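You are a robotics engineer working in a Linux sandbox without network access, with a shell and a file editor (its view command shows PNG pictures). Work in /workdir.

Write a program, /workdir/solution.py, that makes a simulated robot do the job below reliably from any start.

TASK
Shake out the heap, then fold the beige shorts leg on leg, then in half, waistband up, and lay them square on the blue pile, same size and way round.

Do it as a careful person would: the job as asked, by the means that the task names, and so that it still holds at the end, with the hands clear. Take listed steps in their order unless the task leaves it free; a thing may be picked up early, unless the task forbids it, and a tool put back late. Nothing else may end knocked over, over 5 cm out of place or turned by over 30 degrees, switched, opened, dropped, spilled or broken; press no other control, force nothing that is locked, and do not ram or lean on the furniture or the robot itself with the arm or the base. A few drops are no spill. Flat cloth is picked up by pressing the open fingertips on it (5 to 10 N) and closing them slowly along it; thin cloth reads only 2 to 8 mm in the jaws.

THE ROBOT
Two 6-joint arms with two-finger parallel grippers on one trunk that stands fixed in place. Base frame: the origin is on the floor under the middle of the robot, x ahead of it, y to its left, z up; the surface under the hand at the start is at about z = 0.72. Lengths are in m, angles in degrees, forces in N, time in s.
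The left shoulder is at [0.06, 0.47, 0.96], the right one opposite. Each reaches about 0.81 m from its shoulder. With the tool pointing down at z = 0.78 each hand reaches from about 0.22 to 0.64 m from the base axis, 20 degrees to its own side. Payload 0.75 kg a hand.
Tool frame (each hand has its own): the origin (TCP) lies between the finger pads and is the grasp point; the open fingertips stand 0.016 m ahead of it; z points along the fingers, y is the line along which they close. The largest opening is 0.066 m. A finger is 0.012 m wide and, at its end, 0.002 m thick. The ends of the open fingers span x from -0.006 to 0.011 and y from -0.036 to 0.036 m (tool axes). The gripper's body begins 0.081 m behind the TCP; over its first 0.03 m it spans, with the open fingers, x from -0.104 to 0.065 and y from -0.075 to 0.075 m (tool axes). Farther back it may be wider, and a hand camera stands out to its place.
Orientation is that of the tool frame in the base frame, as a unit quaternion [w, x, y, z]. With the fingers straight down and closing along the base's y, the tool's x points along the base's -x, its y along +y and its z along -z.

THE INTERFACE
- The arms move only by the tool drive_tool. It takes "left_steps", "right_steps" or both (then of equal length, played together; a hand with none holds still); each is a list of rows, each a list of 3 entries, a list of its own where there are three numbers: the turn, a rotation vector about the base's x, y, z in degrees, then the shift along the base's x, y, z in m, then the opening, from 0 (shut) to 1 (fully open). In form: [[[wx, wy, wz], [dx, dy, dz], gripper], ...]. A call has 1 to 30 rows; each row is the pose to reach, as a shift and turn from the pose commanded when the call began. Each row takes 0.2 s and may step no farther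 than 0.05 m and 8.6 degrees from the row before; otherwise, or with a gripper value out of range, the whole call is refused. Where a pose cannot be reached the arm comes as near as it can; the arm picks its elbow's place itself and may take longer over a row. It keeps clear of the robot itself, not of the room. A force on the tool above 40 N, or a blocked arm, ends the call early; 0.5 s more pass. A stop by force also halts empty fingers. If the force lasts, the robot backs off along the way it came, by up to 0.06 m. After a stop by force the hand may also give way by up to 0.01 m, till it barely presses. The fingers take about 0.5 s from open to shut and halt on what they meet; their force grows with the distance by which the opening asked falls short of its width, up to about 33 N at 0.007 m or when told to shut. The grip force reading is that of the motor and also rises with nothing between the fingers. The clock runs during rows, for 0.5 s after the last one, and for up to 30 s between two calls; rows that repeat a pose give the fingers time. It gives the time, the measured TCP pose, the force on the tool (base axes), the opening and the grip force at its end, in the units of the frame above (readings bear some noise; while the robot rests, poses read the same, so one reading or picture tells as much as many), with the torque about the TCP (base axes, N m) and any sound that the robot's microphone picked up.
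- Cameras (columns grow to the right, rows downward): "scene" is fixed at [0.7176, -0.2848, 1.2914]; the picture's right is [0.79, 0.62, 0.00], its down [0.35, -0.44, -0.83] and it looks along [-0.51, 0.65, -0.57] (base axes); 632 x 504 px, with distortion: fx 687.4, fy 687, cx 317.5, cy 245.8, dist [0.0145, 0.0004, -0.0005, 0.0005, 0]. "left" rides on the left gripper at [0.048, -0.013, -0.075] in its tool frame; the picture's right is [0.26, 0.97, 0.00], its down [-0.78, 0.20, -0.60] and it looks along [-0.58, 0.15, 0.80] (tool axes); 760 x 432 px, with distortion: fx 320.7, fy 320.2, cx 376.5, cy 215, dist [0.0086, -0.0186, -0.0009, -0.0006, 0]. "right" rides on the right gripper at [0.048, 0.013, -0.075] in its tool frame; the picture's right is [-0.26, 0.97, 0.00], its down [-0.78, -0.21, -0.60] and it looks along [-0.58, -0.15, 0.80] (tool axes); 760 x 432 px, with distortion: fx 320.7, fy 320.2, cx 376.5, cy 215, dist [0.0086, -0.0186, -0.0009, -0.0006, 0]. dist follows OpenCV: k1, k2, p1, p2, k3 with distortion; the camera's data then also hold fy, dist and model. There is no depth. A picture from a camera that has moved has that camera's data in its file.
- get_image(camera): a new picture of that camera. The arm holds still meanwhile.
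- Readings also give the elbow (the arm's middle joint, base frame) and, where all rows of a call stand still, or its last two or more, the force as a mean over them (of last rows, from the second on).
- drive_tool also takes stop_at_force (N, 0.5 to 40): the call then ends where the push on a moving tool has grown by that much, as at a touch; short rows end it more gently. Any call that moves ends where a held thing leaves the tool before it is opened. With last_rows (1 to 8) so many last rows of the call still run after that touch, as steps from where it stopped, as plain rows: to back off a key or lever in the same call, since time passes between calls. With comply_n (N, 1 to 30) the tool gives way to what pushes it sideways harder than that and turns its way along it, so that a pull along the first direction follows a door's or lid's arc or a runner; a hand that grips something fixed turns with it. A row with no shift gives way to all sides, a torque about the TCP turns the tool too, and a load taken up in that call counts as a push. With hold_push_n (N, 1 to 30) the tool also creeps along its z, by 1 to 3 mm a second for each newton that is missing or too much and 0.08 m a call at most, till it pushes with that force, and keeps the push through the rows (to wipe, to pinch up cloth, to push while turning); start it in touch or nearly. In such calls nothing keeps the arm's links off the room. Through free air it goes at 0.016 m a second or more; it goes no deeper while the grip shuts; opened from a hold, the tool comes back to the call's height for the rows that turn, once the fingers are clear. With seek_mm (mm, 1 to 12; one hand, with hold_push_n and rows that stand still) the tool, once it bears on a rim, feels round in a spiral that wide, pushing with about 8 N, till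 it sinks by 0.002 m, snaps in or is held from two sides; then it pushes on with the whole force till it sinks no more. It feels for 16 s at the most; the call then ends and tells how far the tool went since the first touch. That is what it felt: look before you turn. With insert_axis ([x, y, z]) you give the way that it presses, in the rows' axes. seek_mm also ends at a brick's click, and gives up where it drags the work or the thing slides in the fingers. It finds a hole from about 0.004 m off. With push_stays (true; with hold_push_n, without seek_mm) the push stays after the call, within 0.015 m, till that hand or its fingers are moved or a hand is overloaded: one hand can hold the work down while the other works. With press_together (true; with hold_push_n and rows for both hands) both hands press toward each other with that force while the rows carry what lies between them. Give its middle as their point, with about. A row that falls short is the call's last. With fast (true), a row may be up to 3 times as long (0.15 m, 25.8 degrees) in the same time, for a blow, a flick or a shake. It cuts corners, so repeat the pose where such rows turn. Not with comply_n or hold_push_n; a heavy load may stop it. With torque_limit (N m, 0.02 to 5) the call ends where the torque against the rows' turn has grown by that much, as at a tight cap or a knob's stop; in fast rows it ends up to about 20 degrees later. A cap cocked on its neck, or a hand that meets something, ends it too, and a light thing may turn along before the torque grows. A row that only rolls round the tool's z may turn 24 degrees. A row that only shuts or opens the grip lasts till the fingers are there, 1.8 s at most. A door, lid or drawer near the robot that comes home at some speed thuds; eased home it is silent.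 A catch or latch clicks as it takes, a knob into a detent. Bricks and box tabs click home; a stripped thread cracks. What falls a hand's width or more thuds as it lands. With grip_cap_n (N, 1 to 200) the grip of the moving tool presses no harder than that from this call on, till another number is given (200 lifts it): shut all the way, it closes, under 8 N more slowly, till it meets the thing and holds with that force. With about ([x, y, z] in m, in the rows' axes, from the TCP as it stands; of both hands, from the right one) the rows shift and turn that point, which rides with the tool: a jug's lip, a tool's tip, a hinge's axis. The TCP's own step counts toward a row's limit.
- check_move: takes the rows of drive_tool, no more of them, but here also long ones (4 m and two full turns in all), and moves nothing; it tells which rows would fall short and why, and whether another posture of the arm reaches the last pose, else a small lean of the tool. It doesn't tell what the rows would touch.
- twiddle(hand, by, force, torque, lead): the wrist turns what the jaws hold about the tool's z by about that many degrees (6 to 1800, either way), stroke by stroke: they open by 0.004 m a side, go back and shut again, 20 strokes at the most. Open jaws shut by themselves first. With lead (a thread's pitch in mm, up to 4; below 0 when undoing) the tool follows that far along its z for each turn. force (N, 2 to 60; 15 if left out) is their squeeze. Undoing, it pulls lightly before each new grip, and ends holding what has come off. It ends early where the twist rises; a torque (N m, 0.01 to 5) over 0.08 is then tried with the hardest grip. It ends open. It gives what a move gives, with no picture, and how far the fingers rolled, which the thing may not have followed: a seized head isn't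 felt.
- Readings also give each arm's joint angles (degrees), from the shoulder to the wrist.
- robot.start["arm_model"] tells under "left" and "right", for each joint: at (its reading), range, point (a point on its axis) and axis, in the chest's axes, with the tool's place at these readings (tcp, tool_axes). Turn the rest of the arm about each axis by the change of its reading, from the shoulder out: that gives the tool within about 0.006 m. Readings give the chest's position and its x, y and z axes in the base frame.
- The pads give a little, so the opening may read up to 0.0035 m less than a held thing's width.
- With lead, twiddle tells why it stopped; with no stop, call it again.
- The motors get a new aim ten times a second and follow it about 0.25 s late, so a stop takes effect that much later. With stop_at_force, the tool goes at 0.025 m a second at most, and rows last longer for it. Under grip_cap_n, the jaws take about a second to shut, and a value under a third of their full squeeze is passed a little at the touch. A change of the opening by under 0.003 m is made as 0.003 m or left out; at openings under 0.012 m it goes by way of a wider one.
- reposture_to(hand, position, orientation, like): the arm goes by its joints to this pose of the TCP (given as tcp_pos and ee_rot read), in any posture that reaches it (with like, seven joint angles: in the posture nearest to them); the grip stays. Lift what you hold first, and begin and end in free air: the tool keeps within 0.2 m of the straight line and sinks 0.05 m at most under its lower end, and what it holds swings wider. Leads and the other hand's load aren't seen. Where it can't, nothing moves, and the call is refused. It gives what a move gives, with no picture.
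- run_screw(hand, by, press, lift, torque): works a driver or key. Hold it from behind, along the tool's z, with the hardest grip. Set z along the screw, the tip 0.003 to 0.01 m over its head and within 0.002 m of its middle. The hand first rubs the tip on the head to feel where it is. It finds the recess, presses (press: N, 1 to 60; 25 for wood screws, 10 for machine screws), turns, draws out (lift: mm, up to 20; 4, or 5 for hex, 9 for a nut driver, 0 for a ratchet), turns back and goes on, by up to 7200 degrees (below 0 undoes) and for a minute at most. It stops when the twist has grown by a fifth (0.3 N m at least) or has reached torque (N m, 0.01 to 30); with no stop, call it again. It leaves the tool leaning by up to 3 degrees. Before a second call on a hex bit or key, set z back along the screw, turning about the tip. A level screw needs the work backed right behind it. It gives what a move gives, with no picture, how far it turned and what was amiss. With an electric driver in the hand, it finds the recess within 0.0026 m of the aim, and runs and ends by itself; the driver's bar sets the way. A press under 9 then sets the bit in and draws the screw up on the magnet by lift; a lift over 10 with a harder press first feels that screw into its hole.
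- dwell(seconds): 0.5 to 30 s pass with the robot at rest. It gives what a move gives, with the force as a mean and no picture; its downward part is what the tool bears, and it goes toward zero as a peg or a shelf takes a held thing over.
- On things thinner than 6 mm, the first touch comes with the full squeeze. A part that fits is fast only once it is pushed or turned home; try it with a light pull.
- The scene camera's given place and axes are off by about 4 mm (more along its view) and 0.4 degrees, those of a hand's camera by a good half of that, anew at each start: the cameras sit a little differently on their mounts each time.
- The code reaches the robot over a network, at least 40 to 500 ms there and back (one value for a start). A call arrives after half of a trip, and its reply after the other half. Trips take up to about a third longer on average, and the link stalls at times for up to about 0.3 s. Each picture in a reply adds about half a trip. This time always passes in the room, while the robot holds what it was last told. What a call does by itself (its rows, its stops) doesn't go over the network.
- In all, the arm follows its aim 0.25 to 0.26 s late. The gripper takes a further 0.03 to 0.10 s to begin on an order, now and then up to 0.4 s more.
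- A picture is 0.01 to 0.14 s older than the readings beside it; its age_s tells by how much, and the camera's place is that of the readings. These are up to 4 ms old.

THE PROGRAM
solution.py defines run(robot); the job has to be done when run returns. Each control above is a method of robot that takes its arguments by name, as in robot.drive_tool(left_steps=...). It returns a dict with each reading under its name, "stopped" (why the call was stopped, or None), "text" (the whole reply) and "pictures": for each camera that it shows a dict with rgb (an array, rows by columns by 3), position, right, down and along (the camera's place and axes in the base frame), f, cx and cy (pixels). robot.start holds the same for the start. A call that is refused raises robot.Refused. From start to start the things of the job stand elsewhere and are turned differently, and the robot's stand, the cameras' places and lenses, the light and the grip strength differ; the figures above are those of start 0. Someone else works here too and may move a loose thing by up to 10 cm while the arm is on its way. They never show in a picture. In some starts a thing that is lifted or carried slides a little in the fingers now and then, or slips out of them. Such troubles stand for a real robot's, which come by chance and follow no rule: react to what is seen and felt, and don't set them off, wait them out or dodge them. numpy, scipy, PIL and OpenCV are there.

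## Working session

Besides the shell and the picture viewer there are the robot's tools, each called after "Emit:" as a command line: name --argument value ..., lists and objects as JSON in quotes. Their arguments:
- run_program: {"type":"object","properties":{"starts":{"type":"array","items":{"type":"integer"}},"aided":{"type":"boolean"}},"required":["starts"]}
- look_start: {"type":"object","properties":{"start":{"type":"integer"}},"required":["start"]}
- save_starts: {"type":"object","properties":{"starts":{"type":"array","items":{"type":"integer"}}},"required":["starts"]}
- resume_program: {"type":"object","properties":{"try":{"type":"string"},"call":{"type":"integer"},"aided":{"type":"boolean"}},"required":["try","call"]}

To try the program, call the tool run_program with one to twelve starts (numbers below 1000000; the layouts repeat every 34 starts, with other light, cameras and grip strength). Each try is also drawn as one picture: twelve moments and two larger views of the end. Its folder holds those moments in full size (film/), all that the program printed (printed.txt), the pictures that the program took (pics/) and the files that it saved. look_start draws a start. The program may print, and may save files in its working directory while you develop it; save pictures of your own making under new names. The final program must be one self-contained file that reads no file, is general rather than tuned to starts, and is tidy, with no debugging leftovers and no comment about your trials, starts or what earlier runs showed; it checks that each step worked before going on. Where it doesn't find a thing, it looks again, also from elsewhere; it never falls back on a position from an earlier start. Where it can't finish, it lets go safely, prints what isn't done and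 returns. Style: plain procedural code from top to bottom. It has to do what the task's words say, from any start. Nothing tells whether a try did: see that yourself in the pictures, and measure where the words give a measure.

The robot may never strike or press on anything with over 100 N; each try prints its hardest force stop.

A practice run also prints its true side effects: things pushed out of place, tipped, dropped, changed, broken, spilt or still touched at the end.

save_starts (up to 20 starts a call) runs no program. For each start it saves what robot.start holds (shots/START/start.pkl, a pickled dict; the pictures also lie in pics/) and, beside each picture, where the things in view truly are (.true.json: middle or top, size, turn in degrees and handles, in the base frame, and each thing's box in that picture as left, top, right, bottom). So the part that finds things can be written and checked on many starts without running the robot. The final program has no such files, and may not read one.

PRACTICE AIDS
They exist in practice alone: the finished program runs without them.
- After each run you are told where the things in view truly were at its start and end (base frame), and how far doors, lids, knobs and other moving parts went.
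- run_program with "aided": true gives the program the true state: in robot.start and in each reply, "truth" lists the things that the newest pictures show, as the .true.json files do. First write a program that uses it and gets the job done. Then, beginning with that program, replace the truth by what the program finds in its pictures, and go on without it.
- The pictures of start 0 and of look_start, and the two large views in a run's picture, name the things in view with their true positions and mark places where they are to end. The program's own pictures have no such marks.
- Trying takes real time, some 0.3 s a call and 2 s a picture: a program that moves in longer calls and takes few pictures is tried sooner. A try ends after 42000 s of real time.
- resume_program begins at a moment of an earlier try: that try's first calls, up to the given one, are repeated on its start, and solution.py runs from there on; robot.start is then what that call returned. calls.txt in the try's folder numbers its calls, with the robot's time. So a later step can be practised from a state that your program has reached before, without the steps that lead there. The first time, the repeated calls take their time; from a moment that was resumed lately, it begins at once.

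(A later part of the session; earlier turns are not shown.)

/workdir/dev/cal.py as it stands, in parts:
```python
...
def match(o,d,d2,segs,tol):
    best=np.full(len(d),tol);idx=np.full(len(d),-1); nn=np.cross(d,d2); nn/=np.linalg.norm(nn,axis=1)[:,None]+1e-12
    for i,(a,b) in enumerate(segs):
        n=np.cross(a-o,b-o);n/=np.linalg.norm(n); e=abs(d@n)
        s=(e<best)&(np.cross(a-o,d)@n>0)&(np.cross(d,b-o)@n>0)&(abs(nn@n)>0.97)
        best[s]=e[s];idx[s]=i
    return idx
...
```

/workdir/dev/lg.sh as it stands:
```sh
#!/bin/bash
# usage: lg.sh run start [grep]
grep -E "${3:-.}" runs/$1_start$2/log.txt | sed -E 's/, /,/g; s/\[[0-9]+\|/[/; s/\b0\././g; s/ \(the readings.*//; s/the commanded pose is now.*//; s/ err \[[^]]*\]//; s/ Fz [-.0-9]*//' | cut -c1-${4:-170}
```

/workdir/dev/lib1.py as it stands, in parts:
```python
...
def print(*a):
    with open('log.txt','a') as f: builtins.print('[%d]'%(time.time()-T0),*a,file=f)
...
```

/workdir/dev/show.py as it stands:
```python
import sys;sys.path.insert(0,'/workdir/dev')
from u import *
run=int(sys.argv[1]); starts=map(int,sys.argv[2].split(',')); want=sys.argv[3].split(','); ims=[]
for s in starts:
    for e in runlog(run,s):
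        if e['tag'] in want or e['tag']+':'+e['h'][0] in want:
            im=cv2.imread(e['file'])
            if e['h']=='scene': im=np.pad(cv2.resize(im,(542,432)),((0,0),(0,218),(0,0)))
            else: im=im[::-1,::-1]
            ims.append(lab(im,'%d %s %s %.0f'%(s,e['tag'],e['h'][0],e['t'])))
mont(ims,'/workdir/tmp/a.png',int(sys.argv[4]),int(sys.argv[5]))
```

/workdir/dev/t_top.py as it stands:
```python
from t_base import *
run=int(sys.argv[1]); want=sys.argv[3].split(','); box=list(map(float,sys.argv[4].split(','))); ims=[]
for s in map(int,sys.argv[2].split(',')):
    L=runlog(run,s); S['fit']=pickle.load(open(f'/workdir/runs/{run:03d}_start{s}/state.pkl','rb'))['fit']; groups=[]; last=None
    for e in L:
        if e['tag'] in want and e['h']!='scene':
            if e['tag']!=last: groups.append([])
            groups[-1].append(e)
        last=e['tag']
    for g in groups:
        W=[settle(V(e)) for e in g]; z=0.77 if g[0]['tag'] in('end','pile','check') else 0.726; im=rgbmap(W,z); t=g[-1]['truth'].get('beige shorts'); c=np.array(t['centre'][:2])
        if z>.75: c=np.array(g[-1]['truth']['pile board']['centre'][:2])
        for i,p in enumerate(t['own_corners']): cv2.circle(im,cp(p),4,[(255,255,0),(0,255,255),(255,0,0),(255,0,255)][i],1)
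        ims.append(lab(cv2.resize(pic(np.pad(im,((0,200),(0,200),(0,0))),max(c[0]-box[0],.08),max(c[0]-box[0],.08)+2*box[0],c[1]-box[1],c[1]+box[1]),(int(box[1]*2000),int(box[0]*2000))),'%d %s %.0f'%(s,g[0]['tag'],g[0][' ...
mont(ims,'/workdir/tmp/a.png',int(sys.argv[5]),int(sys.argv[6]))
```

Emit:
run_program --starts '[0,1,6,8,12,14,10,21,3,5,17,27]' --aided true

```text
start 0: the program ran to its end; ended at 205 s after 131 calls; force stops 0; side effects: none; picture: runs/020_start0/film.png
truly, at the start (base frame, m): beige shorts middle [0.449, 0.131, 0.753], its own corners (two of the hem, then the upper outer ends) [[0.403, 0.141, 0.721], [0.412, 0.012, 0.721], [0.517, 0.013, 0.726], [0.542, 0.161, 0.722]], the middle of its top edge [0.469, 0.055, 0.721], 18% lying open; folded blue shorts middle [0.417, 0.541, 0.752], turned -74.0 degrees; folded blue shorts middle [0.42, 0.548, 0.736], turned -77.0 degrees; pile board middle [0.419, 0.547, 0.724], turned -76.0 degrees; work basket middle [0.552, -0.249, 0.765], turned -9.0 degrees
truly, at the end (base frame, m): beige shorts middle [0.428, 0.557, 0.77], its own corners (two of the hem, then the upper outer ends) [[0.505, 0.445, 0.762], [0.538, 0.554, 0.761], [0.58, 0.579, 0.748], [0.575, 0.429, 0.737]], the middle of its top edge [0.575, 0.617, 0.766], 36% lying open; work basket middle [0.553, -0.256, 0.765], turned -10.0 degrees
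Not done: the folded shorts lie 5 cm off the pile.

start 1: the program ran to its end; ended at 209 s after 127 calls; force stops 0; side effects: none; picture: runs/020_start1/film.png
truly, at the start (base frame, m): beige shorts middle [0.411, 0.089, 0.753], its own corners (two of the hem, then the upper outer ends) [[0.457, 0.079, 0.721], [0.448, 0.209, 0.721], [0.343, 0.207, 0.726], [0.318, 0.059, 0.722]], the middle of its top edge [0.391, 0.165, 0.721], 18% lying open; folded blue shorts middle [0.401, 0.532, 0.752], turned -90.0 degrees; work basket middle [0.597, -0.237, 0.765], turned -16.0 degrees; folded blue shorts middle [0.407, 0.538, 0.736], turned -93.0 degrees; pile board middle [0.405, 0.537, 0.724], turned -92.0 degrees
truly, at the end (base frame, m): beige shorts middle [0.406, 0.52, 0.769], its own corners (two of the hem, then the upper outer ends) [[0.496, 0.395, 0.755], [0.579, 0.557, 0.729], [0.565, 0.651, 0.79], [0.504, 0.413, 0.789]], the middle of its top edge [0.501, 0.57, 0.818], 35% lying open
Not done: the folded shorts differ from the size of the pile by 5 cm.

start 6: the program ran to its end; ended at 190 s after 96 calls; force stops 0; side effects: none; picture: runs/020_start6/film.png
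truly, at the start (base frame, m): beige shorts middle [0.411, 0.189, 0.753], its own corners (two of the hem, then the upper outer ends) [[0.457, 0.179, 0.721], [0.448, 0.309, 0.721], [0.343, 0.307, 0.726], [0.318, 0.159, 0.722]], the middle of its top edge [0.391, 0.265, 0.721], 18% lying open; work basket middle [0.573, -0.131, 0.765], turned -9.0 degrees; folded blue shorts middle [0.401, 0.631, 0.752], turned -74.0 degrees; pile board middle [0.403, 0.637, 0.724], turned -75.0 degrees; folded blue shorts middle [0.404, 0.638, 0.736], turned -76.0 degrees
truly, at the end (base frame, m): beige shorts middle [0.489, 0.201, 0.728], its own corners (two of the hem, then the upper outer ends) [[0.256, 0.37, 0.728], [0.278, 0.346, 0.721], [0.568, -0.016, 0.741], [0.506, 0.005, 0.757]], the middle of its top edge [0.674, 0.031, 0.762], 52% lying open
Not done: dev stop.

start 8: the program ran to its end; ended at 213 s after 142 calls; force stops 0; side effects: none; picture: runs/020_start8/film.png
truly, at the start (base frame, m): beige shorts middle [0.449, 0.081, 0.753], its own corners (two of the hem, then the upper outer ends) [[0.403, 0.091, 0.721], [0.412, -0.039, 0.721], [0.517, -0.037, 0.726], [0.542, 0.111, 0.722]], the middle of its top edge [0.469, 0.005, 0.721], 18% lying open; folded blue shorts middle [0.391, 0.533, 0.752], turned -85.0 degrees; folded blue shorts middle [0.396, 0.54, 0.736], turned -88.0 degrees; pile board middle [0.394, 0.539, 0.724], turned -87.0 degrees; work basket middle [0.58, -0.293, 0.765], turned 5.0 degrees
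truly, at the end (base frame, m): beige shorts middle [0.409, 0.534, 0.76], its own corners (two of the hem, then the upper outer ends) [[0.496, 0.412, 0.731], [0.53, 0.568, 0.734], [0.567, 0.635, 0.731], [0.555, 0.438, 0.741]], the middle of its top edge [0.523, 0.615, 0.748], 33% lying open; work basket middle [0.58, -0.293, 0.765], turned 5.0 degrees
Not done: the folded shorts differ from the size of the pile by 10 cm.

start 12: the program ran to its end; ended at 215 s after 143 calls; force stops 3, the hardest at 56 N; side effects: none; picture: runs/020_start12/film.png
truly, at the start (base frame, m): beige shorts middle [0.449, 0.031, 0.753], its own corners (two of the hem, then the upper outer ends) [[0.403, 0.041, 0.721], [0.412, -0.088, 0.721], [0.517, -0.087, 0.726], [0.542, 0.061, 0.722]], the middle of its top edge [0.469, -0.045, 0.721], 18% lying open; folded blue shorts middle [0.403, 0.417, 0.752], turned -100.0 degrees; work basket middle [0.649, -0.315, 0.765], turned -17.0 degrees; folded blue shorts middle [0.41, 0.422, 0.736], turned -103.0 degrees; pile board middle [0.408, 0.421, 0.724], turned -101.0 degrees
truly, at the end (base frame, m): beige shorts middle [0.414, 0.433, 0.771], its own corners (two of the hem, then the upper outer ends) [[0.35, 0.274, 0.761], [0.535, 0.355, 0.754], [0.595, 0.443, 0.724], [0.489, 0.259, 0.747]], the middle of its top edge [0.572, 0.413, 0.789], 38% lying open
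Not done: the folded shorts differ from the size of the pile by 14 cm.

start 14: the program ran to its end; ended at 232 s after 148 calls; force stops 2, the hardest at 42 N; side effects: none; picture: runs/020_start14/film.png
truly, at the start (base frame, m): beige shorts middle [0.461, 0.089, 0.753], its own corners (two of the hem, then the upper outer ends) [[0.507, 0.079, 0.721], [0.498, 0.209, 0.721], [0.393, 0.207, 0.726], [0.368, 0.059, 0.722]], the middle of its top edge [0.441, 0.165, 0.721], 18% lying open; folded blue shorts middle [0.412, 0.513, 0.752], turned -83.0 degrees; folded blue shorts middle [0.416, 0.519, 0.736], turned -86.0 degrees; pile board middle [0.415, 0.518, 0.724], turned -84.0 degrees
truly, at the end (base frame, m): beige shorts middle [0.411, 0.502, 0.761], its own corners (two of the hem, then the upper outer ends) [[0.514, 0.372, 0.729], [0.546, 0.582, 0.729], [0.541, 0.67, 0.736], [0.54, 0.395, 0.758]], the middle of its top edge [0.546, 0.55, 0.778], 37% lying open
Not done: the folded shorts differ from the size of the pile by 8 cm.

start 10: the program ran to its end; ended at 227 s after 144 calls; force stops 4, the hardest at 54 N; side effects: none; picture: runs/020_start10/film.png
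truly, at the start (base frame, m): beige shorts middle [0.461, 0.039, 0.753], its own corners (two of the hem, then the upper outer ends) [[0.507, 0.029, 0.721], [0.498, 0.159, 0.721], [0.393, 0.157, 0.726], [0.368, 0.009, 0.722]], the middle of its top edge [0.441, 0.115, 0.721], 18% lying open; work basket middle [0.59, -0.285, 0.765], turned -9.0 degrees; folded blue shorts middle [0.421, 0.46, 0.752], turned -89.0 degrees
truly, at the end (base frame, m): beige shorts middle [0.439, 0.494, 0.768], its own corners (two of the hem, then the upper outer ends) [[0.532, 0.32, 0.749], [0.565, 0.516, 0.764], [0.582, 0.661, 0.728], [0.557, 0.36, 0.781]], the middle of its top edge [0.564, 0.55, 0.783], 37% lying open
Not done: the folded shorts differ from the size of the pile by 13 cm.

start 21: the program ran to its end; ended at 235 s after 125 calls; force stops 0; side effects: none; picture: runs/020_start21/film.png
truly, at the start (base frame, m): beige shorts middle [0.399, 0.181, 0.753], its own corners (two of the hem, then the upper outer ends) [[0.353, 0.191, 0.721], [0.362, 0.062, 0.721], [0.467, 0.063, 0.726], [0.492, 0.211, 0.722]], the middle of its top edge [0.419, 0.105, 0.721], 18% lying open; work basket middle [0.529, -0.188, 0.765], turned 8.0 degrees; folded blue shorts middle [0.408, 0.644, 0.752], turned -92.0 degrees; folded blue shorts middle [0.414, 0.649, 0.736], turned -95.0 degrees; pile board middle [0.412, 0.649, 0.724], turned -94.0 degrees
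truly, at the end (base frame, m): beige shorts middle [0.403, 0.661, 0.768], its own corners (two of the hem, then the upper outer ends) [[0.467, 0.44, 0.726], [0.586, 0.731, 0.739], [0.544, 0.788, 0.768], [0.483, 0.536, 0.788]], the middle of its top edge [0.494, 0.719, 0.777], 38% lying open
Not done: the folded shorts differ from the size of the pile by 12 cm.

start 3: the program ran to its end; ended at 236 s after 156 calls; force stops 0; side effects: none; picture: runs/020_start3/film.png
truly, at the start (base frame, m): beige shorts middle [0.449, -0.019, 0.753], its own corners (two of the hem, then the upper outer ends) [[0.403, -0.009, 0.721], [0.412, -0.139, 0.721], [0.517, -0.137, 0.726], [0.542, 0.011, 0.722]], the middle of its top edge [0.469, -0.095, 0.721], 18% lying open; work basket middle [0.638, -0.421, 0.765], turned -3.0 degrees; folded blue shorts middle [0.458, 0.425, 0.752], turned -75.0 degrees
truly, at the end (base frame, m): beige shorts middle [0.423, 0.461, 0.771], its own corners (two of the hem, then the upper outer ends) [[0.336, 0.277, 0.735], [0.488, 0.357, 0.764], [0.606, 0.509, 0.76], [0.622, 0.467, 0.766]], the middle of its top edge [0.534, 0.608, 0.765], 33% lying open
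Not done: the folded shorts lie 7 cm off the pile.

start 5: the program ran to its end; ended at 213 s after 133 calls; force stops 0; side effects: none; picture: runs/020_start5/film.png
truly, at the start (base frame, m): beige shorts middle [0.449, -0.019, 0.753], its own corners (two of the hem, then the upper outer ends) [[0.403, -0.009, 0.721], [0.412, -0.139, 0.721], [0.517, -0.137, 0.726], [0.542, 0.011, 0.722]], the middle of its top edge [0.469, -0.095, 0.721], 18% lying open; folded blue shorts middle [0.441, 0.371, 0.752], turned -110.0 degrees; pile board middle [0.447, 0.375, 0.724], turned -111.0 degrees; folded blue shorts middle [0.449, 0.375, 0.736], turned -112.0 degrees
truly, at the end (base frame, m): beige shorts middle [0.715, 0.067, 0.753], its own corners (two of the hem, then the upper outer ends) [[0.828, 0.142, 0.734], [0.668, 0.151, 0.721], [0.782, 0.128, 0.721], [0.756, -0.027, 0.739]], the middle of its top edge [0.861, 0.028, 0.726], 18% lying open; folded blue shorts middle [0.441, 0.371, 0.752], turned -110.0 degrees; pile board middle [0.447, 0.375, 0.724], turned -111.0 degrees; folded blue shorts middle [0.449, 0.375, 0.736], turned -112.0 degrees
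Not done: the folded shorts lie 41 cm off the pile.

start 17: the program ran to its end; ended at 214 s after 128 calls; force stops 0; side effects: none; picture: runs/020_start17/film.png
truly, at the start (base frame, m): beige shorts middle [0.461, -0.061, 0.753], its own corners (two of the hem, then the upper outer ends) [[0.507, -0.071, 0.721], [0.498, 0.059, 0.721], [0.393, 0.057, 0.726], [0.368, -0.091, 0.722]], the middle of its top edge [0.441, 0.015, 0.721], 18% lying open; folded blue shorts middle [0.387, 0.389, 0.752], turned -101.0 degrees; folded blue shorts middle [0.393, 0.394, 0.736], turned -103.0 degrees; pile board middle [0.392, 0.394, 0.724], turned -102.0 degrees
truly, at the end (base frame, m): beige shorts middle [0.375, 0.411, 0.772], its own corners (two of the hem, then the upper outer ends) [[0.457, 0.356, 0.761], [0.305, 0.201, 0.732], [0.542, 0.311, 0.741], [0.509, 0.37, 0.788]], the middle of its top edge [0.558, 0.485, 0.753], 35% lying open
Not done: the folded shorts differ from the size of the pile by 10 cm.

start 27: the program ran to its end; ended at 189 s after 126 calls; force stops 1, the hardest at 40 N; side effects: none; picture: runs/020_start27/film.png
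truly, at the start (base frame, m): beige shorts middle [0.411, 0.039, 0.753], its own corners (two of the hem, then the upper outer ends) [[0.457, 0.029, 0.721], [0.448, 0.159, 0.721], [0.343, 0.157, 0.726], [0.318, 0.009, 0.722]], the middle of its top edge [0.391, 0.115, 0.721], 18% lying open; work basket middle [0.56, -0.316, 0.765], turned 7.0 degrees
truly, at the end (base frame, m): beige shorts middle [0.392, 0.547, 0.766], its own corners (two of the hem, then the upper outer ends) [[0.466, 0.396, 0.74], [0.525, 0.573, 0.751], [0.555, 0.629, 0.749], [0.525, 0.443, 0.743]], the middle of its top edge [0.523, 0.622, 0.772], 36% lying open; work basket middle [0.56, -0.316, 0.765], turned 7.0 degrees
Not done: the folded shorts differ from the size of the pile by 7 cm.
```

```bash
cd /workdir/dev; python3 t_top.py 20 0,1,6,8,12,14,10,21,3,5,17,27 doubled,folded 0.26,0.33 6 315
```

```text
(no output)
```

View /workdir/tmp/a.png

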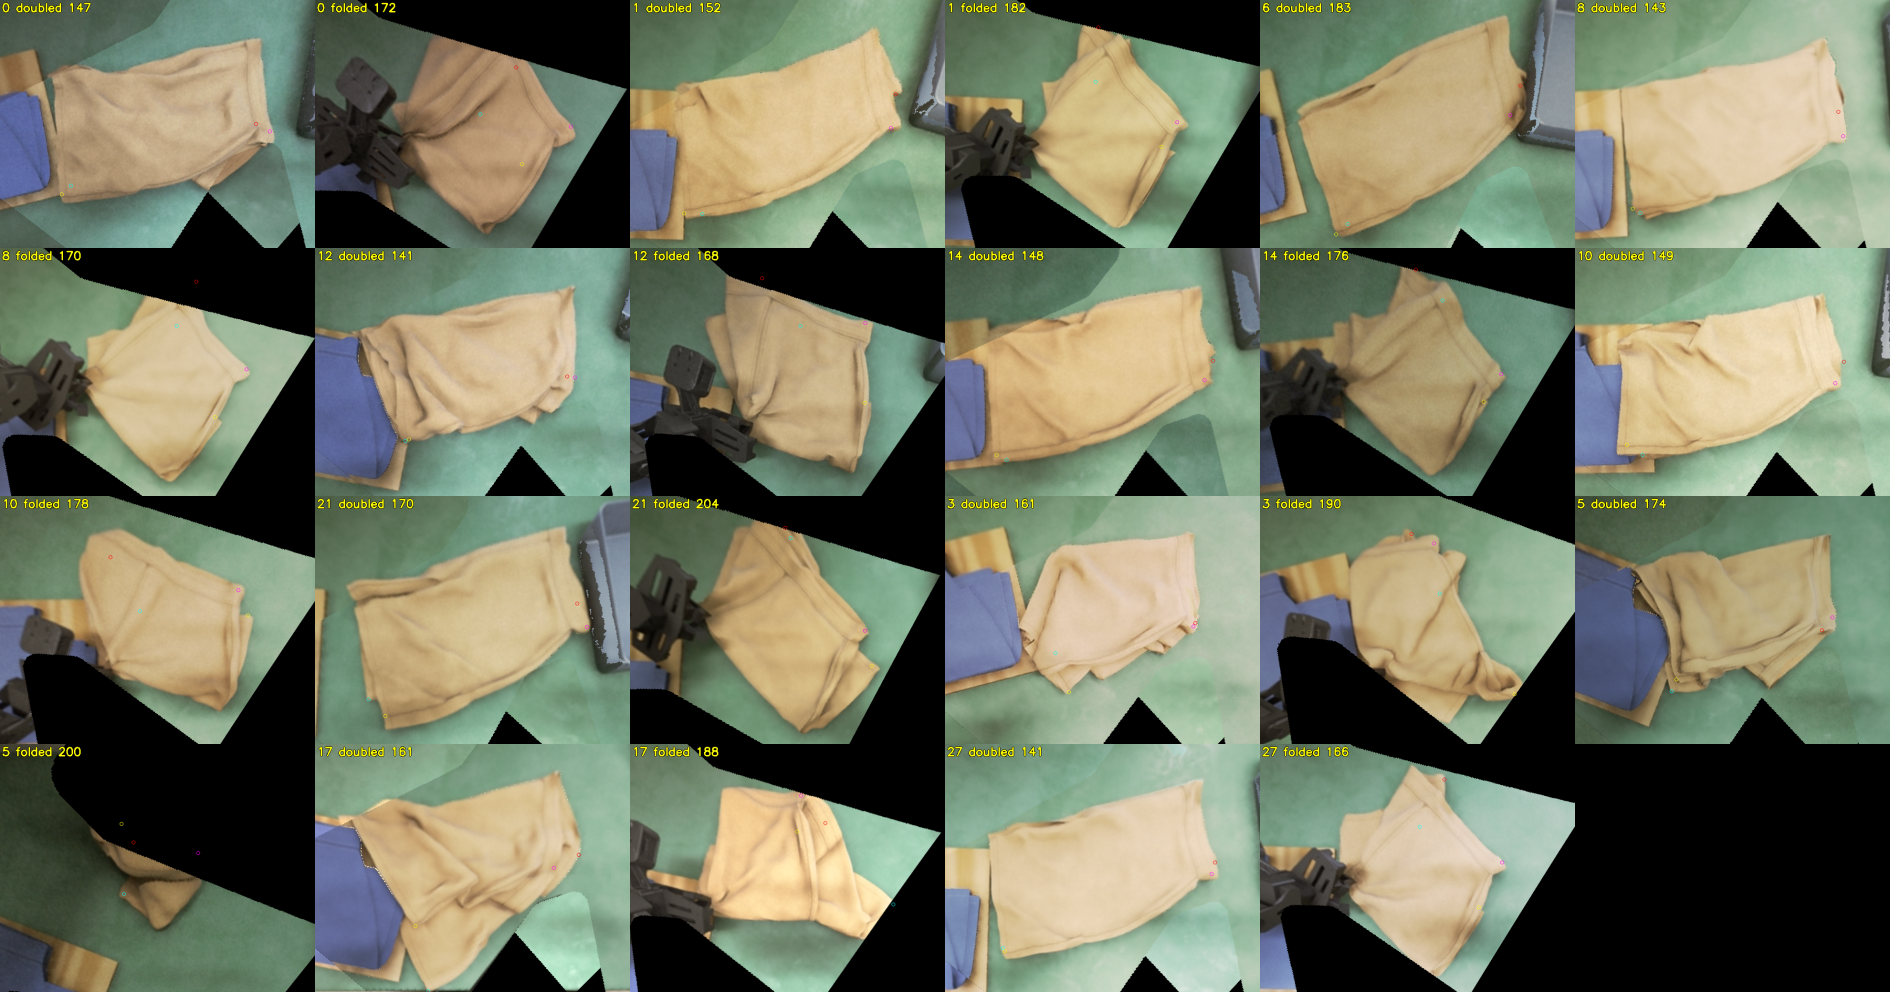

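```bash
cd /workdir; for s in 8 27 14 1; do echo == $s; dev/lg.sh 020 $s '.' 150 | awk '/\] centre/{f=1} f' | grep -vE "TRUTH|corner|towed|track| low |stacked" | sed -E 's/ r \[[^]]*\]//' | awk '/\] doubled/{g=1} g||/inseams|span|centre|place/' | head -19; done; python3 dev/show.py 20 8,27,14,1,12,5 line 6 315
```

```text
== 8
[95.6] centre [.28,.055] [.736,.113] .46
[108.6] inseams [.683,.106] .065 [.617,.106] [.62,.088] .018
[126.4] span .375 .362
[130.9] place [.57,.19,100.0]
[139.1] pile [.391,.531,.278,.31,3.514] {'name': 'folded blue shorts','centre': [.391,.533,.752],'size': [.317,.278,.016],'yaw': -85.0,'tilt': 0,'foot
[142.8] doubled [.586,.215,102.381] [[.0,-.004],[-.0,.26]] true [[.188,.245],[.174,.258],[-.278,.14],[-.277,.192],[-.27,.01]]
[150.2] press left [.573,.214,.741] w 66.1 g .1
[150.2] press right [.346,.153,.741] w 66.1 g .1
[152.7] shut left [.569,.213,.742] w 8.4 g 20.1
[152.7] shut right [.365,.159,.742] w 3.4 g 26.0
[154.2] lift left [.561,.217,.764] w 8.4 g 14.6
[154.2] lift right [.363,.153,.759] w 3.4 g 14.6
[159.1] shake left [.614,.189,1.162] w 8.4 g 14.6
[159.1] shake right [.467,.041,1.164] w 3.4 g 15.1
[159.1] hung left [.614,.189,1.162] w 8.4 g 14.6
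[159.1] hung right [.467,.041,1.164] w 3.4 g 15.1
[159.1] span .213 .202
[160.8] STOPPED None row 4 (row 4: the arm can't take that pose from this posture; short by .025 m and 6.0 degrees) [4,6,8,14,18]
[164.8] STOPPED None row 14 (row 14: the arm can't take that pose from this posture; short by .011 m and .0 degrees) [2,4,11,15]
== 27
[95.5] centre [.296,.062] [.747,.126] .456
[107.8] inseams [.708,.12] .065 [.643,.111] [.643,.111] .0
[124.8] span .371 .353
[129.3] place [.57,.19,100.0]
[137.4] pile [.383,.535,.279,.31,-1.548] {'name': 'folded blue shorts','centre': [.385,.529,.752],'size': [.317,.278,.016],'yaw': -91.0,'tilt': 0,'foo
[140.9] doubled [.602,.211,105.423] [[-.0,.002],[.0,.27]] true [[.193,.238],[.195,.231],[-.282,.177],[-.269,.198],[-.292,.017]]
[148.2] press left [.58,.207,.737] w 65.9 g .2
[148.2] press right [.357,.134,.743] w 65.7 g .1
[150.2] shut left [.578,.207,.738] w 7.6 g 16.2
[150.2] shut right [.378,.142,.744] w 4.4 g 6.8
[151.8] lift left [.567,.213,.757] w 7.1 g 14.9
[151.8] lift right [.374,.136,.758] w 3.6 g 13.6
[156.8] shake left [.607,.18,1.168] w 7.1 g 13.8
[156.8] shake right [.453,.027,1.163] w 3.6 g 14.1
[156.8] hung left [.607,.18,1.168] w 7.1 g 13.8
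[156.8] hung right [.453,.027,1.163] w 3.6 g 14.1
[156.8] span .214 .211
[161.3] over left [.458,.32,.752] w 6.7 g 13.6
[161.3] over right [.316,.16,.747] w 3.6 g 13.8
== 14
[101.0] centre [.282,.112] [.743,.147] .462
[114.7] inseams [.709,.145] .035 [.674,.142] [.674,.142] .0
[132.2] span .407 .388
[136.8] place [.56,.19,100.0]
[144.4] pile [.412,.52,.276,.309,6.34] {'name': 'folded blue shorts','centre': [.412,.513,.752],'size': [.317,.278,.016],'yaw': -83.0,'tilt': 0,'foot_
[148.1] doubled [.591,.216,104.552] [[-.0,.002],[-.0,.278]] true [[.204,.248],[.186,.262],[-.286,.17],[-.258,.205],[-.286,.035]]
[155.9] press left [.568,.207,.741] w 65.8 g .1
[155.9] press right [.342,.137,.744] w 65.8 g .0
[157.9] shut left [.565,.207,.742] w 7.8 g 30.4
[157.9] shut right [.361,.146,.746] w 4.9 g 7.7
[159.6] lift left [.557,.212,.764] w 7.8 g 12.4
[159.6] lift right [.357,.137,.76] w 3.8 g 14.5
[164.6] shake left [.621,.196,1.16] w 7.0 g 12.3
[164.6] shake right [.468,.035,1.167] w 3.8 g 13.8
[164.6] hung left [.621,.196,1.16] w 7.0 g 12.3
[164.6] hung right [.468,.035,1.167] w 3.8 g 13.8
[164.6] span .221 .215
[166.7] STOPPED None row 6 (row 6: the arm can't take that pose from this posture; short by .016 m and 1.0 degrees) [4,7,9,15,19]
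[170.6] over left [.472,.334,.772] w 6.4 g 12.7
== 1
[105.5] centre [.296,.132] [.755,.188] .462
[118.9] inseams [.709,.183] .035 [.675,.179] [.675,.179] .0
[136.7] span .407 .393
[141.2] place [.57,.205,100.0]
[148.6] pile [.409,.532,.278,.309,-1.621] {'name': 'folded blue shorts','centre': [.401,.532,.752],'size': [.317,.278,.016],'yaw': -90.0,'tilt': 0,'fo
[152.1] doubled [.595,.232,105.65] [[-.003,.0],[-.005,.266]] true [[.209,.242],[.172,.253],[-.285,.121],[-.256,.186],[-.261,-.005]]
[159.7] press left [.574,.22,.741] w 66.1 g .1
[159.7] press right [.347,.151,.742] w 65.8 g .0
[161.7] shut left [.572,.219,.742] w 6.4 g 18.7
[161.7] shut right [.368,.157,.742] w 5.8 g 4.8
[163.8] lift left [.561,.223,.764] w 5.2 g 13.4
[163.8] lift right [.365,.151,.758] w 3.2 g 14.3
[168.9] shake left [.6,.177,1.164] w 4.9 g 12.2
[168.9] shake right [.456,.024,1.165] w 3.2 g 13.5
[168.9] hung left [.6,.177,1.164] w 4.9 g 12.2
[168.9] hung right [.456,.024,1.165] w 3.2 g 13.5
[168.9] span .214 .203
[171.9] STOPPED None row 8 (row 8: the arm can't take that pose from this posture; short by .031 m and 12.0 degrees) [4,7,9,15,19]
[176.6] over left [.458,.32,.765] w 4.6 g 12.5
```

View /workdir/tmp/a.png

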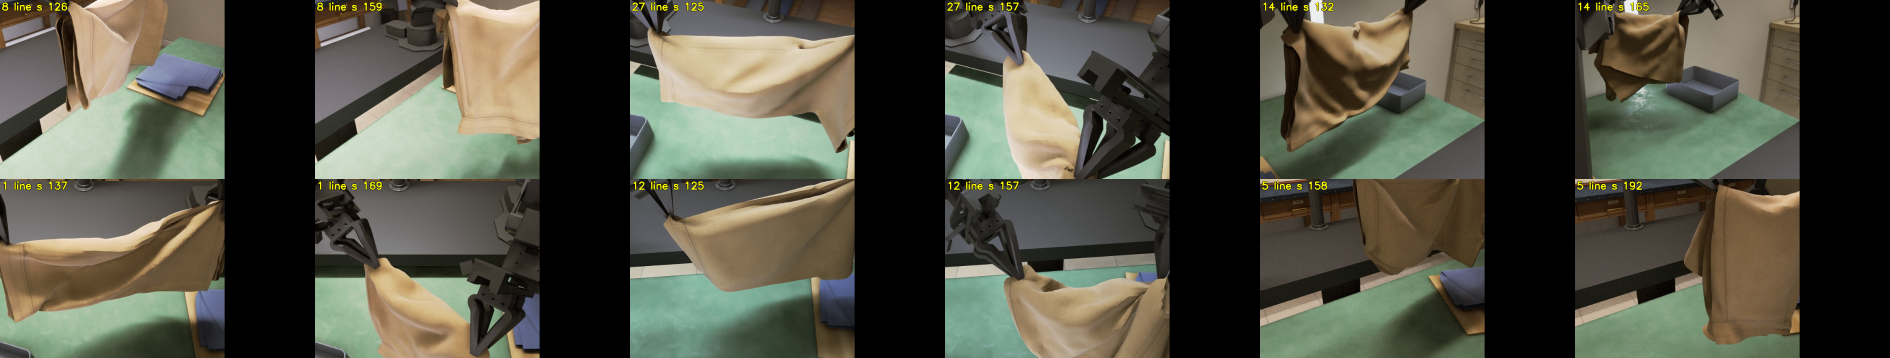

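```bash
cd /workdir; for s in 0 12 10 3 17 1 8 14 21 5 27; do echo -n "$s: "; dev/lg.sh 020 $s '.' 150 | awk '/\] doubled/{f=1} f' | grep -E "\] (press|shut|hung|over) " | head -8 | sed -E 's/^\[[0-9.]*\] (.)[a-z]* (.)[a-z]* \[[^,]*,[^,]*,([^]]*)\] r \[([^,]*),[^]]*\] w ([^ ]*) g .*/\1\2 z\3 r\4 w\5;/' | sed -E 's/^([ho].) z[^ ]* r[^ ]*/\1/; s/w6[56]\.[0-9]//' | tr '\n' ' '; echo; done; cd dev; python3 t_top.py 20 8,27,14,1,21,0 doubled 0.22,0.29 3 630
```

```text
0: pl z.739 r-.7 ; pr z.739 r.6 ; sl z.739 r-.8 w6.7; sr z.741 r.3 w3.2; hl w4.5; hr w3.8; ol w4.5; or w3.6; 
12: pl z.737 r-.5 ; pr z.738 r.4 ; sl z.737 r-1.1 w6.2; sr z.739 r.2 w4.6; hl w3.8; hr w3.2; ol w3.8; or w3.0; 
10: pl z.739 r-.6 ; pr z.742 r.4 ; sl z.739 r-.5 w4.1; sr z.743 r.6 w4.9; hl w3.8; hr w3.5; ol w3.2; or w3.5; 
3: pl z.744 r-1.5 ; pr z.741 r.4 ; sl z.744 r-1.8 w5.4; sr z.74 r.2 w1.6; hl w3.5; hr w1.9; ol w3.5; or w1.9; 
17: pl z.742 r-.4 ; pr z.74 r1.0 ; sl z.742 r-.8 w6.3; sr z.741 r.3 w3.0; hl w3.0; hr w3.0; ol w3.0; or w3.0; 
1: pl z.741 r.9 ; pr z.742 r.4 ; sl z.742 r1.0 w6.4; sr z.742 r.3 w5.8; hl w4.9; hr w3.2; ol w4.6; or w3.2; 
8: pl z.741 r1.0 ; pr z.741 r.6 ; sl z.742 r.9 w8.4; sr z.742 r.2 w3.4; hl w8.4; hr w3.4; ol w8.0; or w3.4; 
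14: pl z.741 r1.0 ; pr z.744 r1.0 ; sl z.742 r.6 w7.8; sr z.746 r.7 w4.9; hl w7.0; hr w3.8; ol w6.4; or w3.5; 
21: pl z.737 r.6 ; pr z.744 r.5 ; sl z.737 r.4 w3.8; sr z.745 r.4 w4.3; hl w3.7; hr w3.4; ol w3.5; or w3.4; 
5: pl z.74 r.4 ; pr z.739 r.9 ; sl z.74 r.3 w3.8; sr z.74 r.3 w6.5; hl w2.1; hr w3.4; ol w2.1; or w3.4; 
27: pl z.737 r.8 ; pr z.743 r.8 ; sl z.738 r.9 w7.6; sr z.744 r.6 w4.4; hl w7.1; hr w3.6; ol w6.7; or w3.6; 
```

View /workdir/tmp/a.png

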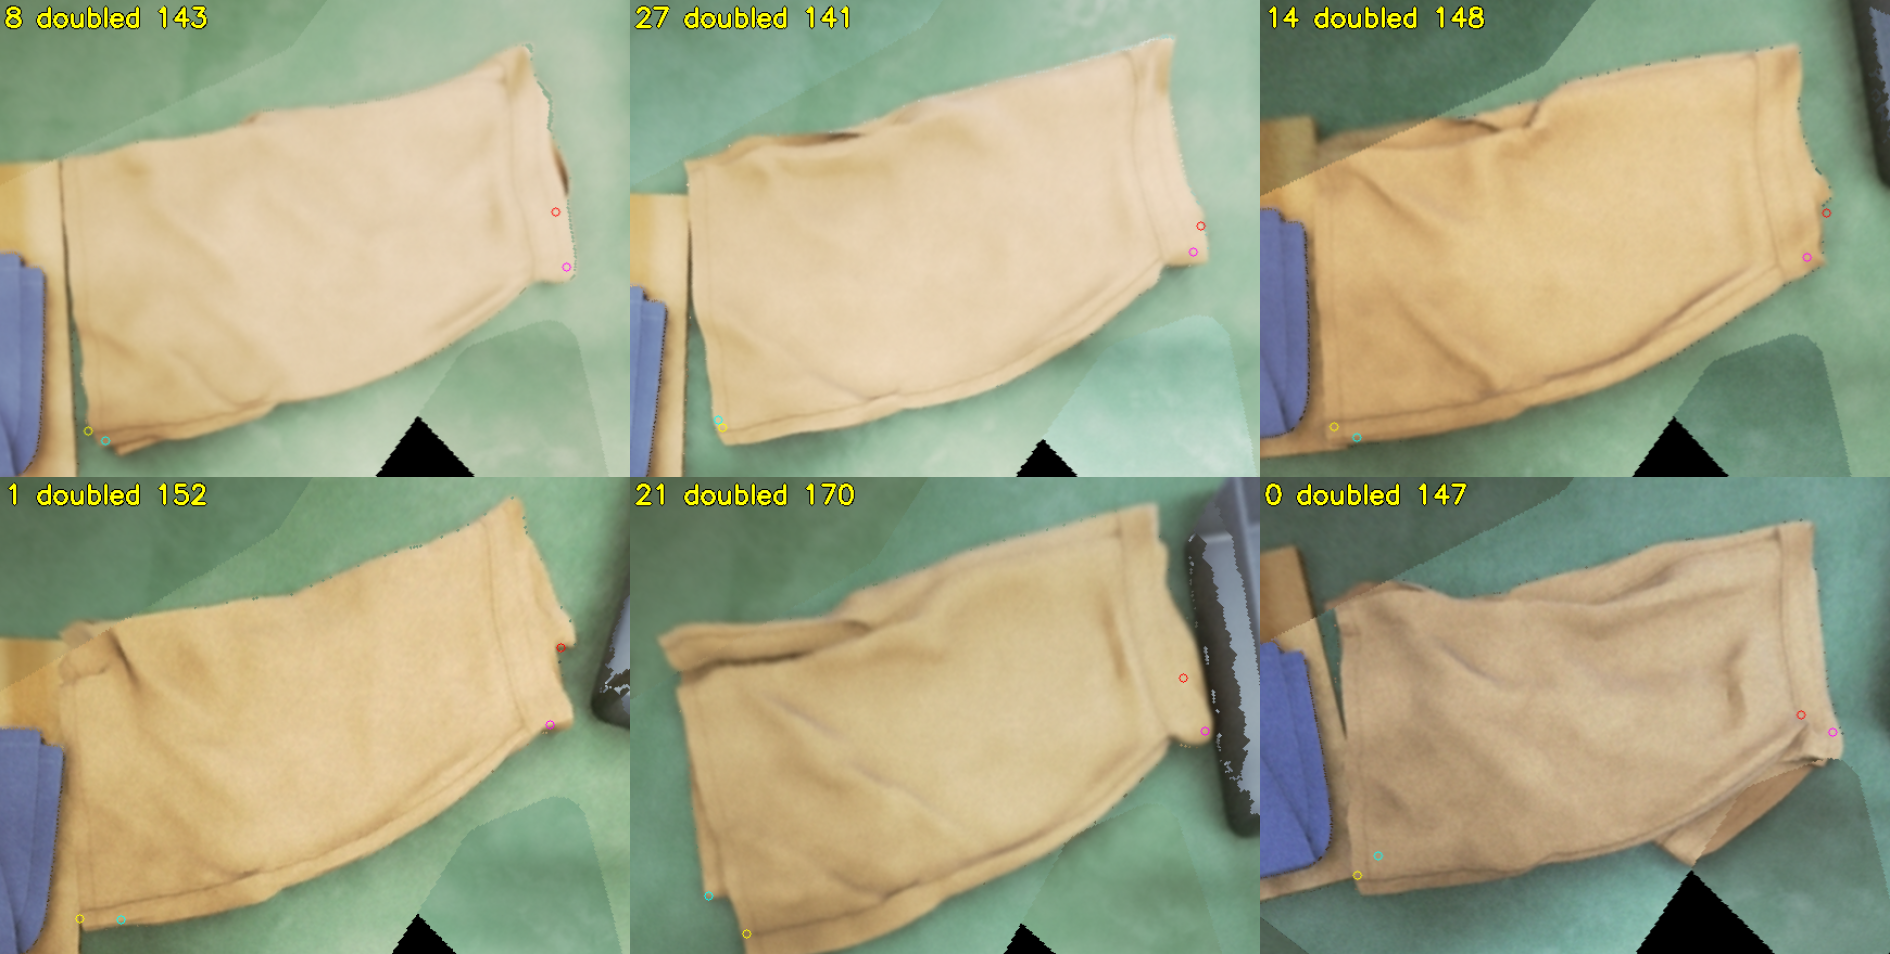

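```bash
cd /workdir; cat > dev/widths.py <<'EOF'
import re,sys
run=sys.argv[1]
for s in sys.argv[2].split(','):
    out=[]
    for l in open(f'/workdir/runs/{run}_start{s}/log.txt'):
        m=re.match(r'\[\d+\|([\d.]+)\] (\w+) (left|right) \[(.*?)\].* w ([\d.]+) g',l)
        k=re.match(r'\[\d+\|([\d.]+)\] (flat|centre|inseams|doubled|hang|folded|fling)\b',l)
        if k: out.append(k[2][:4].upper())
        if m and m[2] in('lift',): out.append(m[3][0]+m[5])
        if m and m[2] in('hung',): out.append('('+m[5]+')')
        if 'STOPPED' in l and 'force' in l: out.append('!F')
    print(s,' '.join(out))
EOF
python3 dev/widths.py 019 0,1,8,14,27,10,12; python3 dev/widths.py 020 0,1,6,8,12,14,10,21,3,5,17,27; grep -h "STOPPED" runs/020_start*/log.txt | grep -v "None row" | cut -c1-130; python3 dev/show.py 20 8,27,14 hover 7 270
```

```text
0 l4.7 HANG r4.3 FLIN FLAT l4.5 r4.1 FLIN FLAT l3.4 DOUB DOUB l3.4 r6.1 FLIN FLIN FLIN FOLD l5.6 l3.1
1 l2.9 HANG !F r4.6 FLIN FLAT l6.4 r4.1 FLIN FLAT !F l7.0 r4.3 FLIN FLAT l7.0 r4.9 FLIN FLAT l6.1 DOUB DOUB l3.8 r5.5 FLIN FLIN FLIN FOLD !F l6.4
8 l2.7 HANG r4.2 FLIN FLAT l6.1 r4.2 FLIN FLAT l7.2 r4.2 FLIN FLAT l8.7 DOUB DOUB l3.8 r6.5 FLIN FLIN FLIN FOLD l4.9 !F l4.6
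14 l2.9 HANG r3.5 FLIN FLAT l4.6 r2.9 FLIN FLAT !F l5.5 r3.2 FLIN FLAT l7.5 DOUB DOUB l3.2 r7.0 FLIN FLIN FLIN FOLD l2.6
27 l4.2 HANG r4.8 FLIN FLAT l4.8 r4.2 FLIN FLAT l5.3 r7.6 FLIN FLAT l4.8 DOUB DOUB l5.3 r6.1 FLIN FLIN FLIN FOLD l4.2 l9.7
10 l2.6 HANG !F r3.5 FLIN FLAT l2.0 r0.0
12 l3.0 HANG r4.1 FLIN FLAT !F l5.1 r4.9 FLIN FLAT !F l3.8 r5.7 FLIN FLAT !F l4.3 r4.6 FLIN FLAT !F l4.9 r4.6
0 l5.0 HANG r2.5 FLIN FLAT l2.3 r4.0 FLIN FLAT CENT r2.9 INSE l4.0 (4.0) (2.9) DOUB l4.5 r3.8 (4.5) (3.8) FOLD
1 l2.6 HANG r2.0 FLIN FLAT l3.5 r1.4 FLIN FLAT CENT r3.5 INSE l4.1 (4.1) (3.5) DOUB l5.2 r3.2 (4.9) (3.2) FOLD
6 l2.9 HANG r3.8 FLIN FLAT l8.1 r4.0 FLIN FLAT CENT r4.7 INSE l3.9 (3.9) (4.6) DOUB DOUB DOUB
8 l3.8 HANG r3.4 FLIN FLAT l3.0 r3.8 FLIN FLAT CENT r4.6 INSE l3.4 (3.4) (4.2) DOUB l8.4 r3.4 (8.4) (3.4) FOLD l4.9
12 l3.2 HANG r2.2 FLIN FLAT l3.2 r4.1 FLIN FLAT CENT r3.0 INSE l4.1 (4.1) (3.0) DOUB l3.8 r3.8 (3.8) (3.2) FOLD !F !F !F l3.8
14 l2.0 HANG !F r2.9 FLIN FLAT l2.9 r3.8 FLIN FLAT CENT r4.3 INSE l4.1 (4.1) (4.3) DOUB l7.8 r3.8 (7.0) (3.8) FOLD !F l5.2
10 l2.6 HANG r2.0 FLIN FLAT l3.5 r2.3 FLIN FLAT CENT r3.5 INSE l4.1 (4.1) (3.8) !F DOUB l4.1 r3.2 (3.8) (3.5) FOLD !F !F !F l6.1
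21 l3.2 HANG r3.8 FLIN FLAT l5.8 r5.4 FLIN FLAT CENT r5.4 INSE l3.7 (3.7) (4.6) DOUB l3.7 r3.4 (3.7) (3.4) FOLD
3 l2.9 HANG r3.5 FLIN FLAT l0.3 r4.2 FLAT l1.6 r4.5 FLIN FLAT CENT r2.9 INSE l3.5 (3.5) (2.9) DOUB l3.5 r1.9 (3.5) (1.9) FOLD l5.4
5 l5.9 HANG HANG r2.1 FLIN FLAT l3.2 r4.2 FLIN FLAT CENT r4.2 INSE l4.6 (4.4) (4.2) DOUB l2.1 r3.2 (2.1) (3.4) FOLD
17 l2.7 HANG r2.2 FLIN FLAT l3.2 r9.0 FLIN FLAT CENT r3.0 INSE l6.3 (2.5) (2.7) DOUB l3.0 r3.0 (3.0) (3.0) FOLD
27 l2.7 HANG !F r2.1 FLIN FLAT l4.2 r2.9 FLIN FLAT CENT r4.2 INSE l4.0 (4.0) (4.2) DOUB l7.1 r3.6 (7.1) (3.6) FOLD
[2380|137.9] STOPPED stopped in row 3 (right hand): the force on the tool passed its limit at 40 N (the readings are from after th
[3663|208.0] STOPPED stopped in row 3 (left hand): the force on the tool passed its limit at 49 N (the readings are from after the
[3693|209.1] STOPPED stopped in row 3 (left hand): the force on the tool passed its limit at 45 N (the readings are from after the
[3726|210.2] STOPPED stopped in row 3 (left hand): the force on the tool passed its limit at 54 N (the readings are from after the
[3531|197.6] STOPPED stopped in row 3 (left hand): the force on the tool passed its limit at 52 N (the readings are from after the
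[3550|198.6] STOPPED stopped in row 3 (left hand): the force on the tool passed its limit at 56 N (the readings are from after the
[3571|199.7] STOPPED stopped in row 3 (left hand): the force on the tool passed its limit at 49 N (the readings are from after the
[815|51.8] STOPPED stopped in row 5 (right hand): the force on the tool passed its limit at 40 N (the readings are from after the 
[3767|211.5] STOPPED stopped in row 5 (left hand): the force on the tool passed its limit at 42 N (the readings are from after the
[785|47.5] STOPPED stopped in row 6 (right hand): the force on the tool passed its limit at 40 N (the readings are from after the 
[902|50.9] STOPPED stopped in row 1 (right hand): the held thing left the tool; the commanded pose is now the measured one  [5, 6]
[981|53.0] STOPPED stopped in row 3 (right hand): the held thing left the tool; the commanded pose is now the measured one  [5, 6]
[1755|82.0] STOPPED stopped in row 3 (right hand): the held thing left the tool; the commanded pose is now the measured one  [5, 6
```

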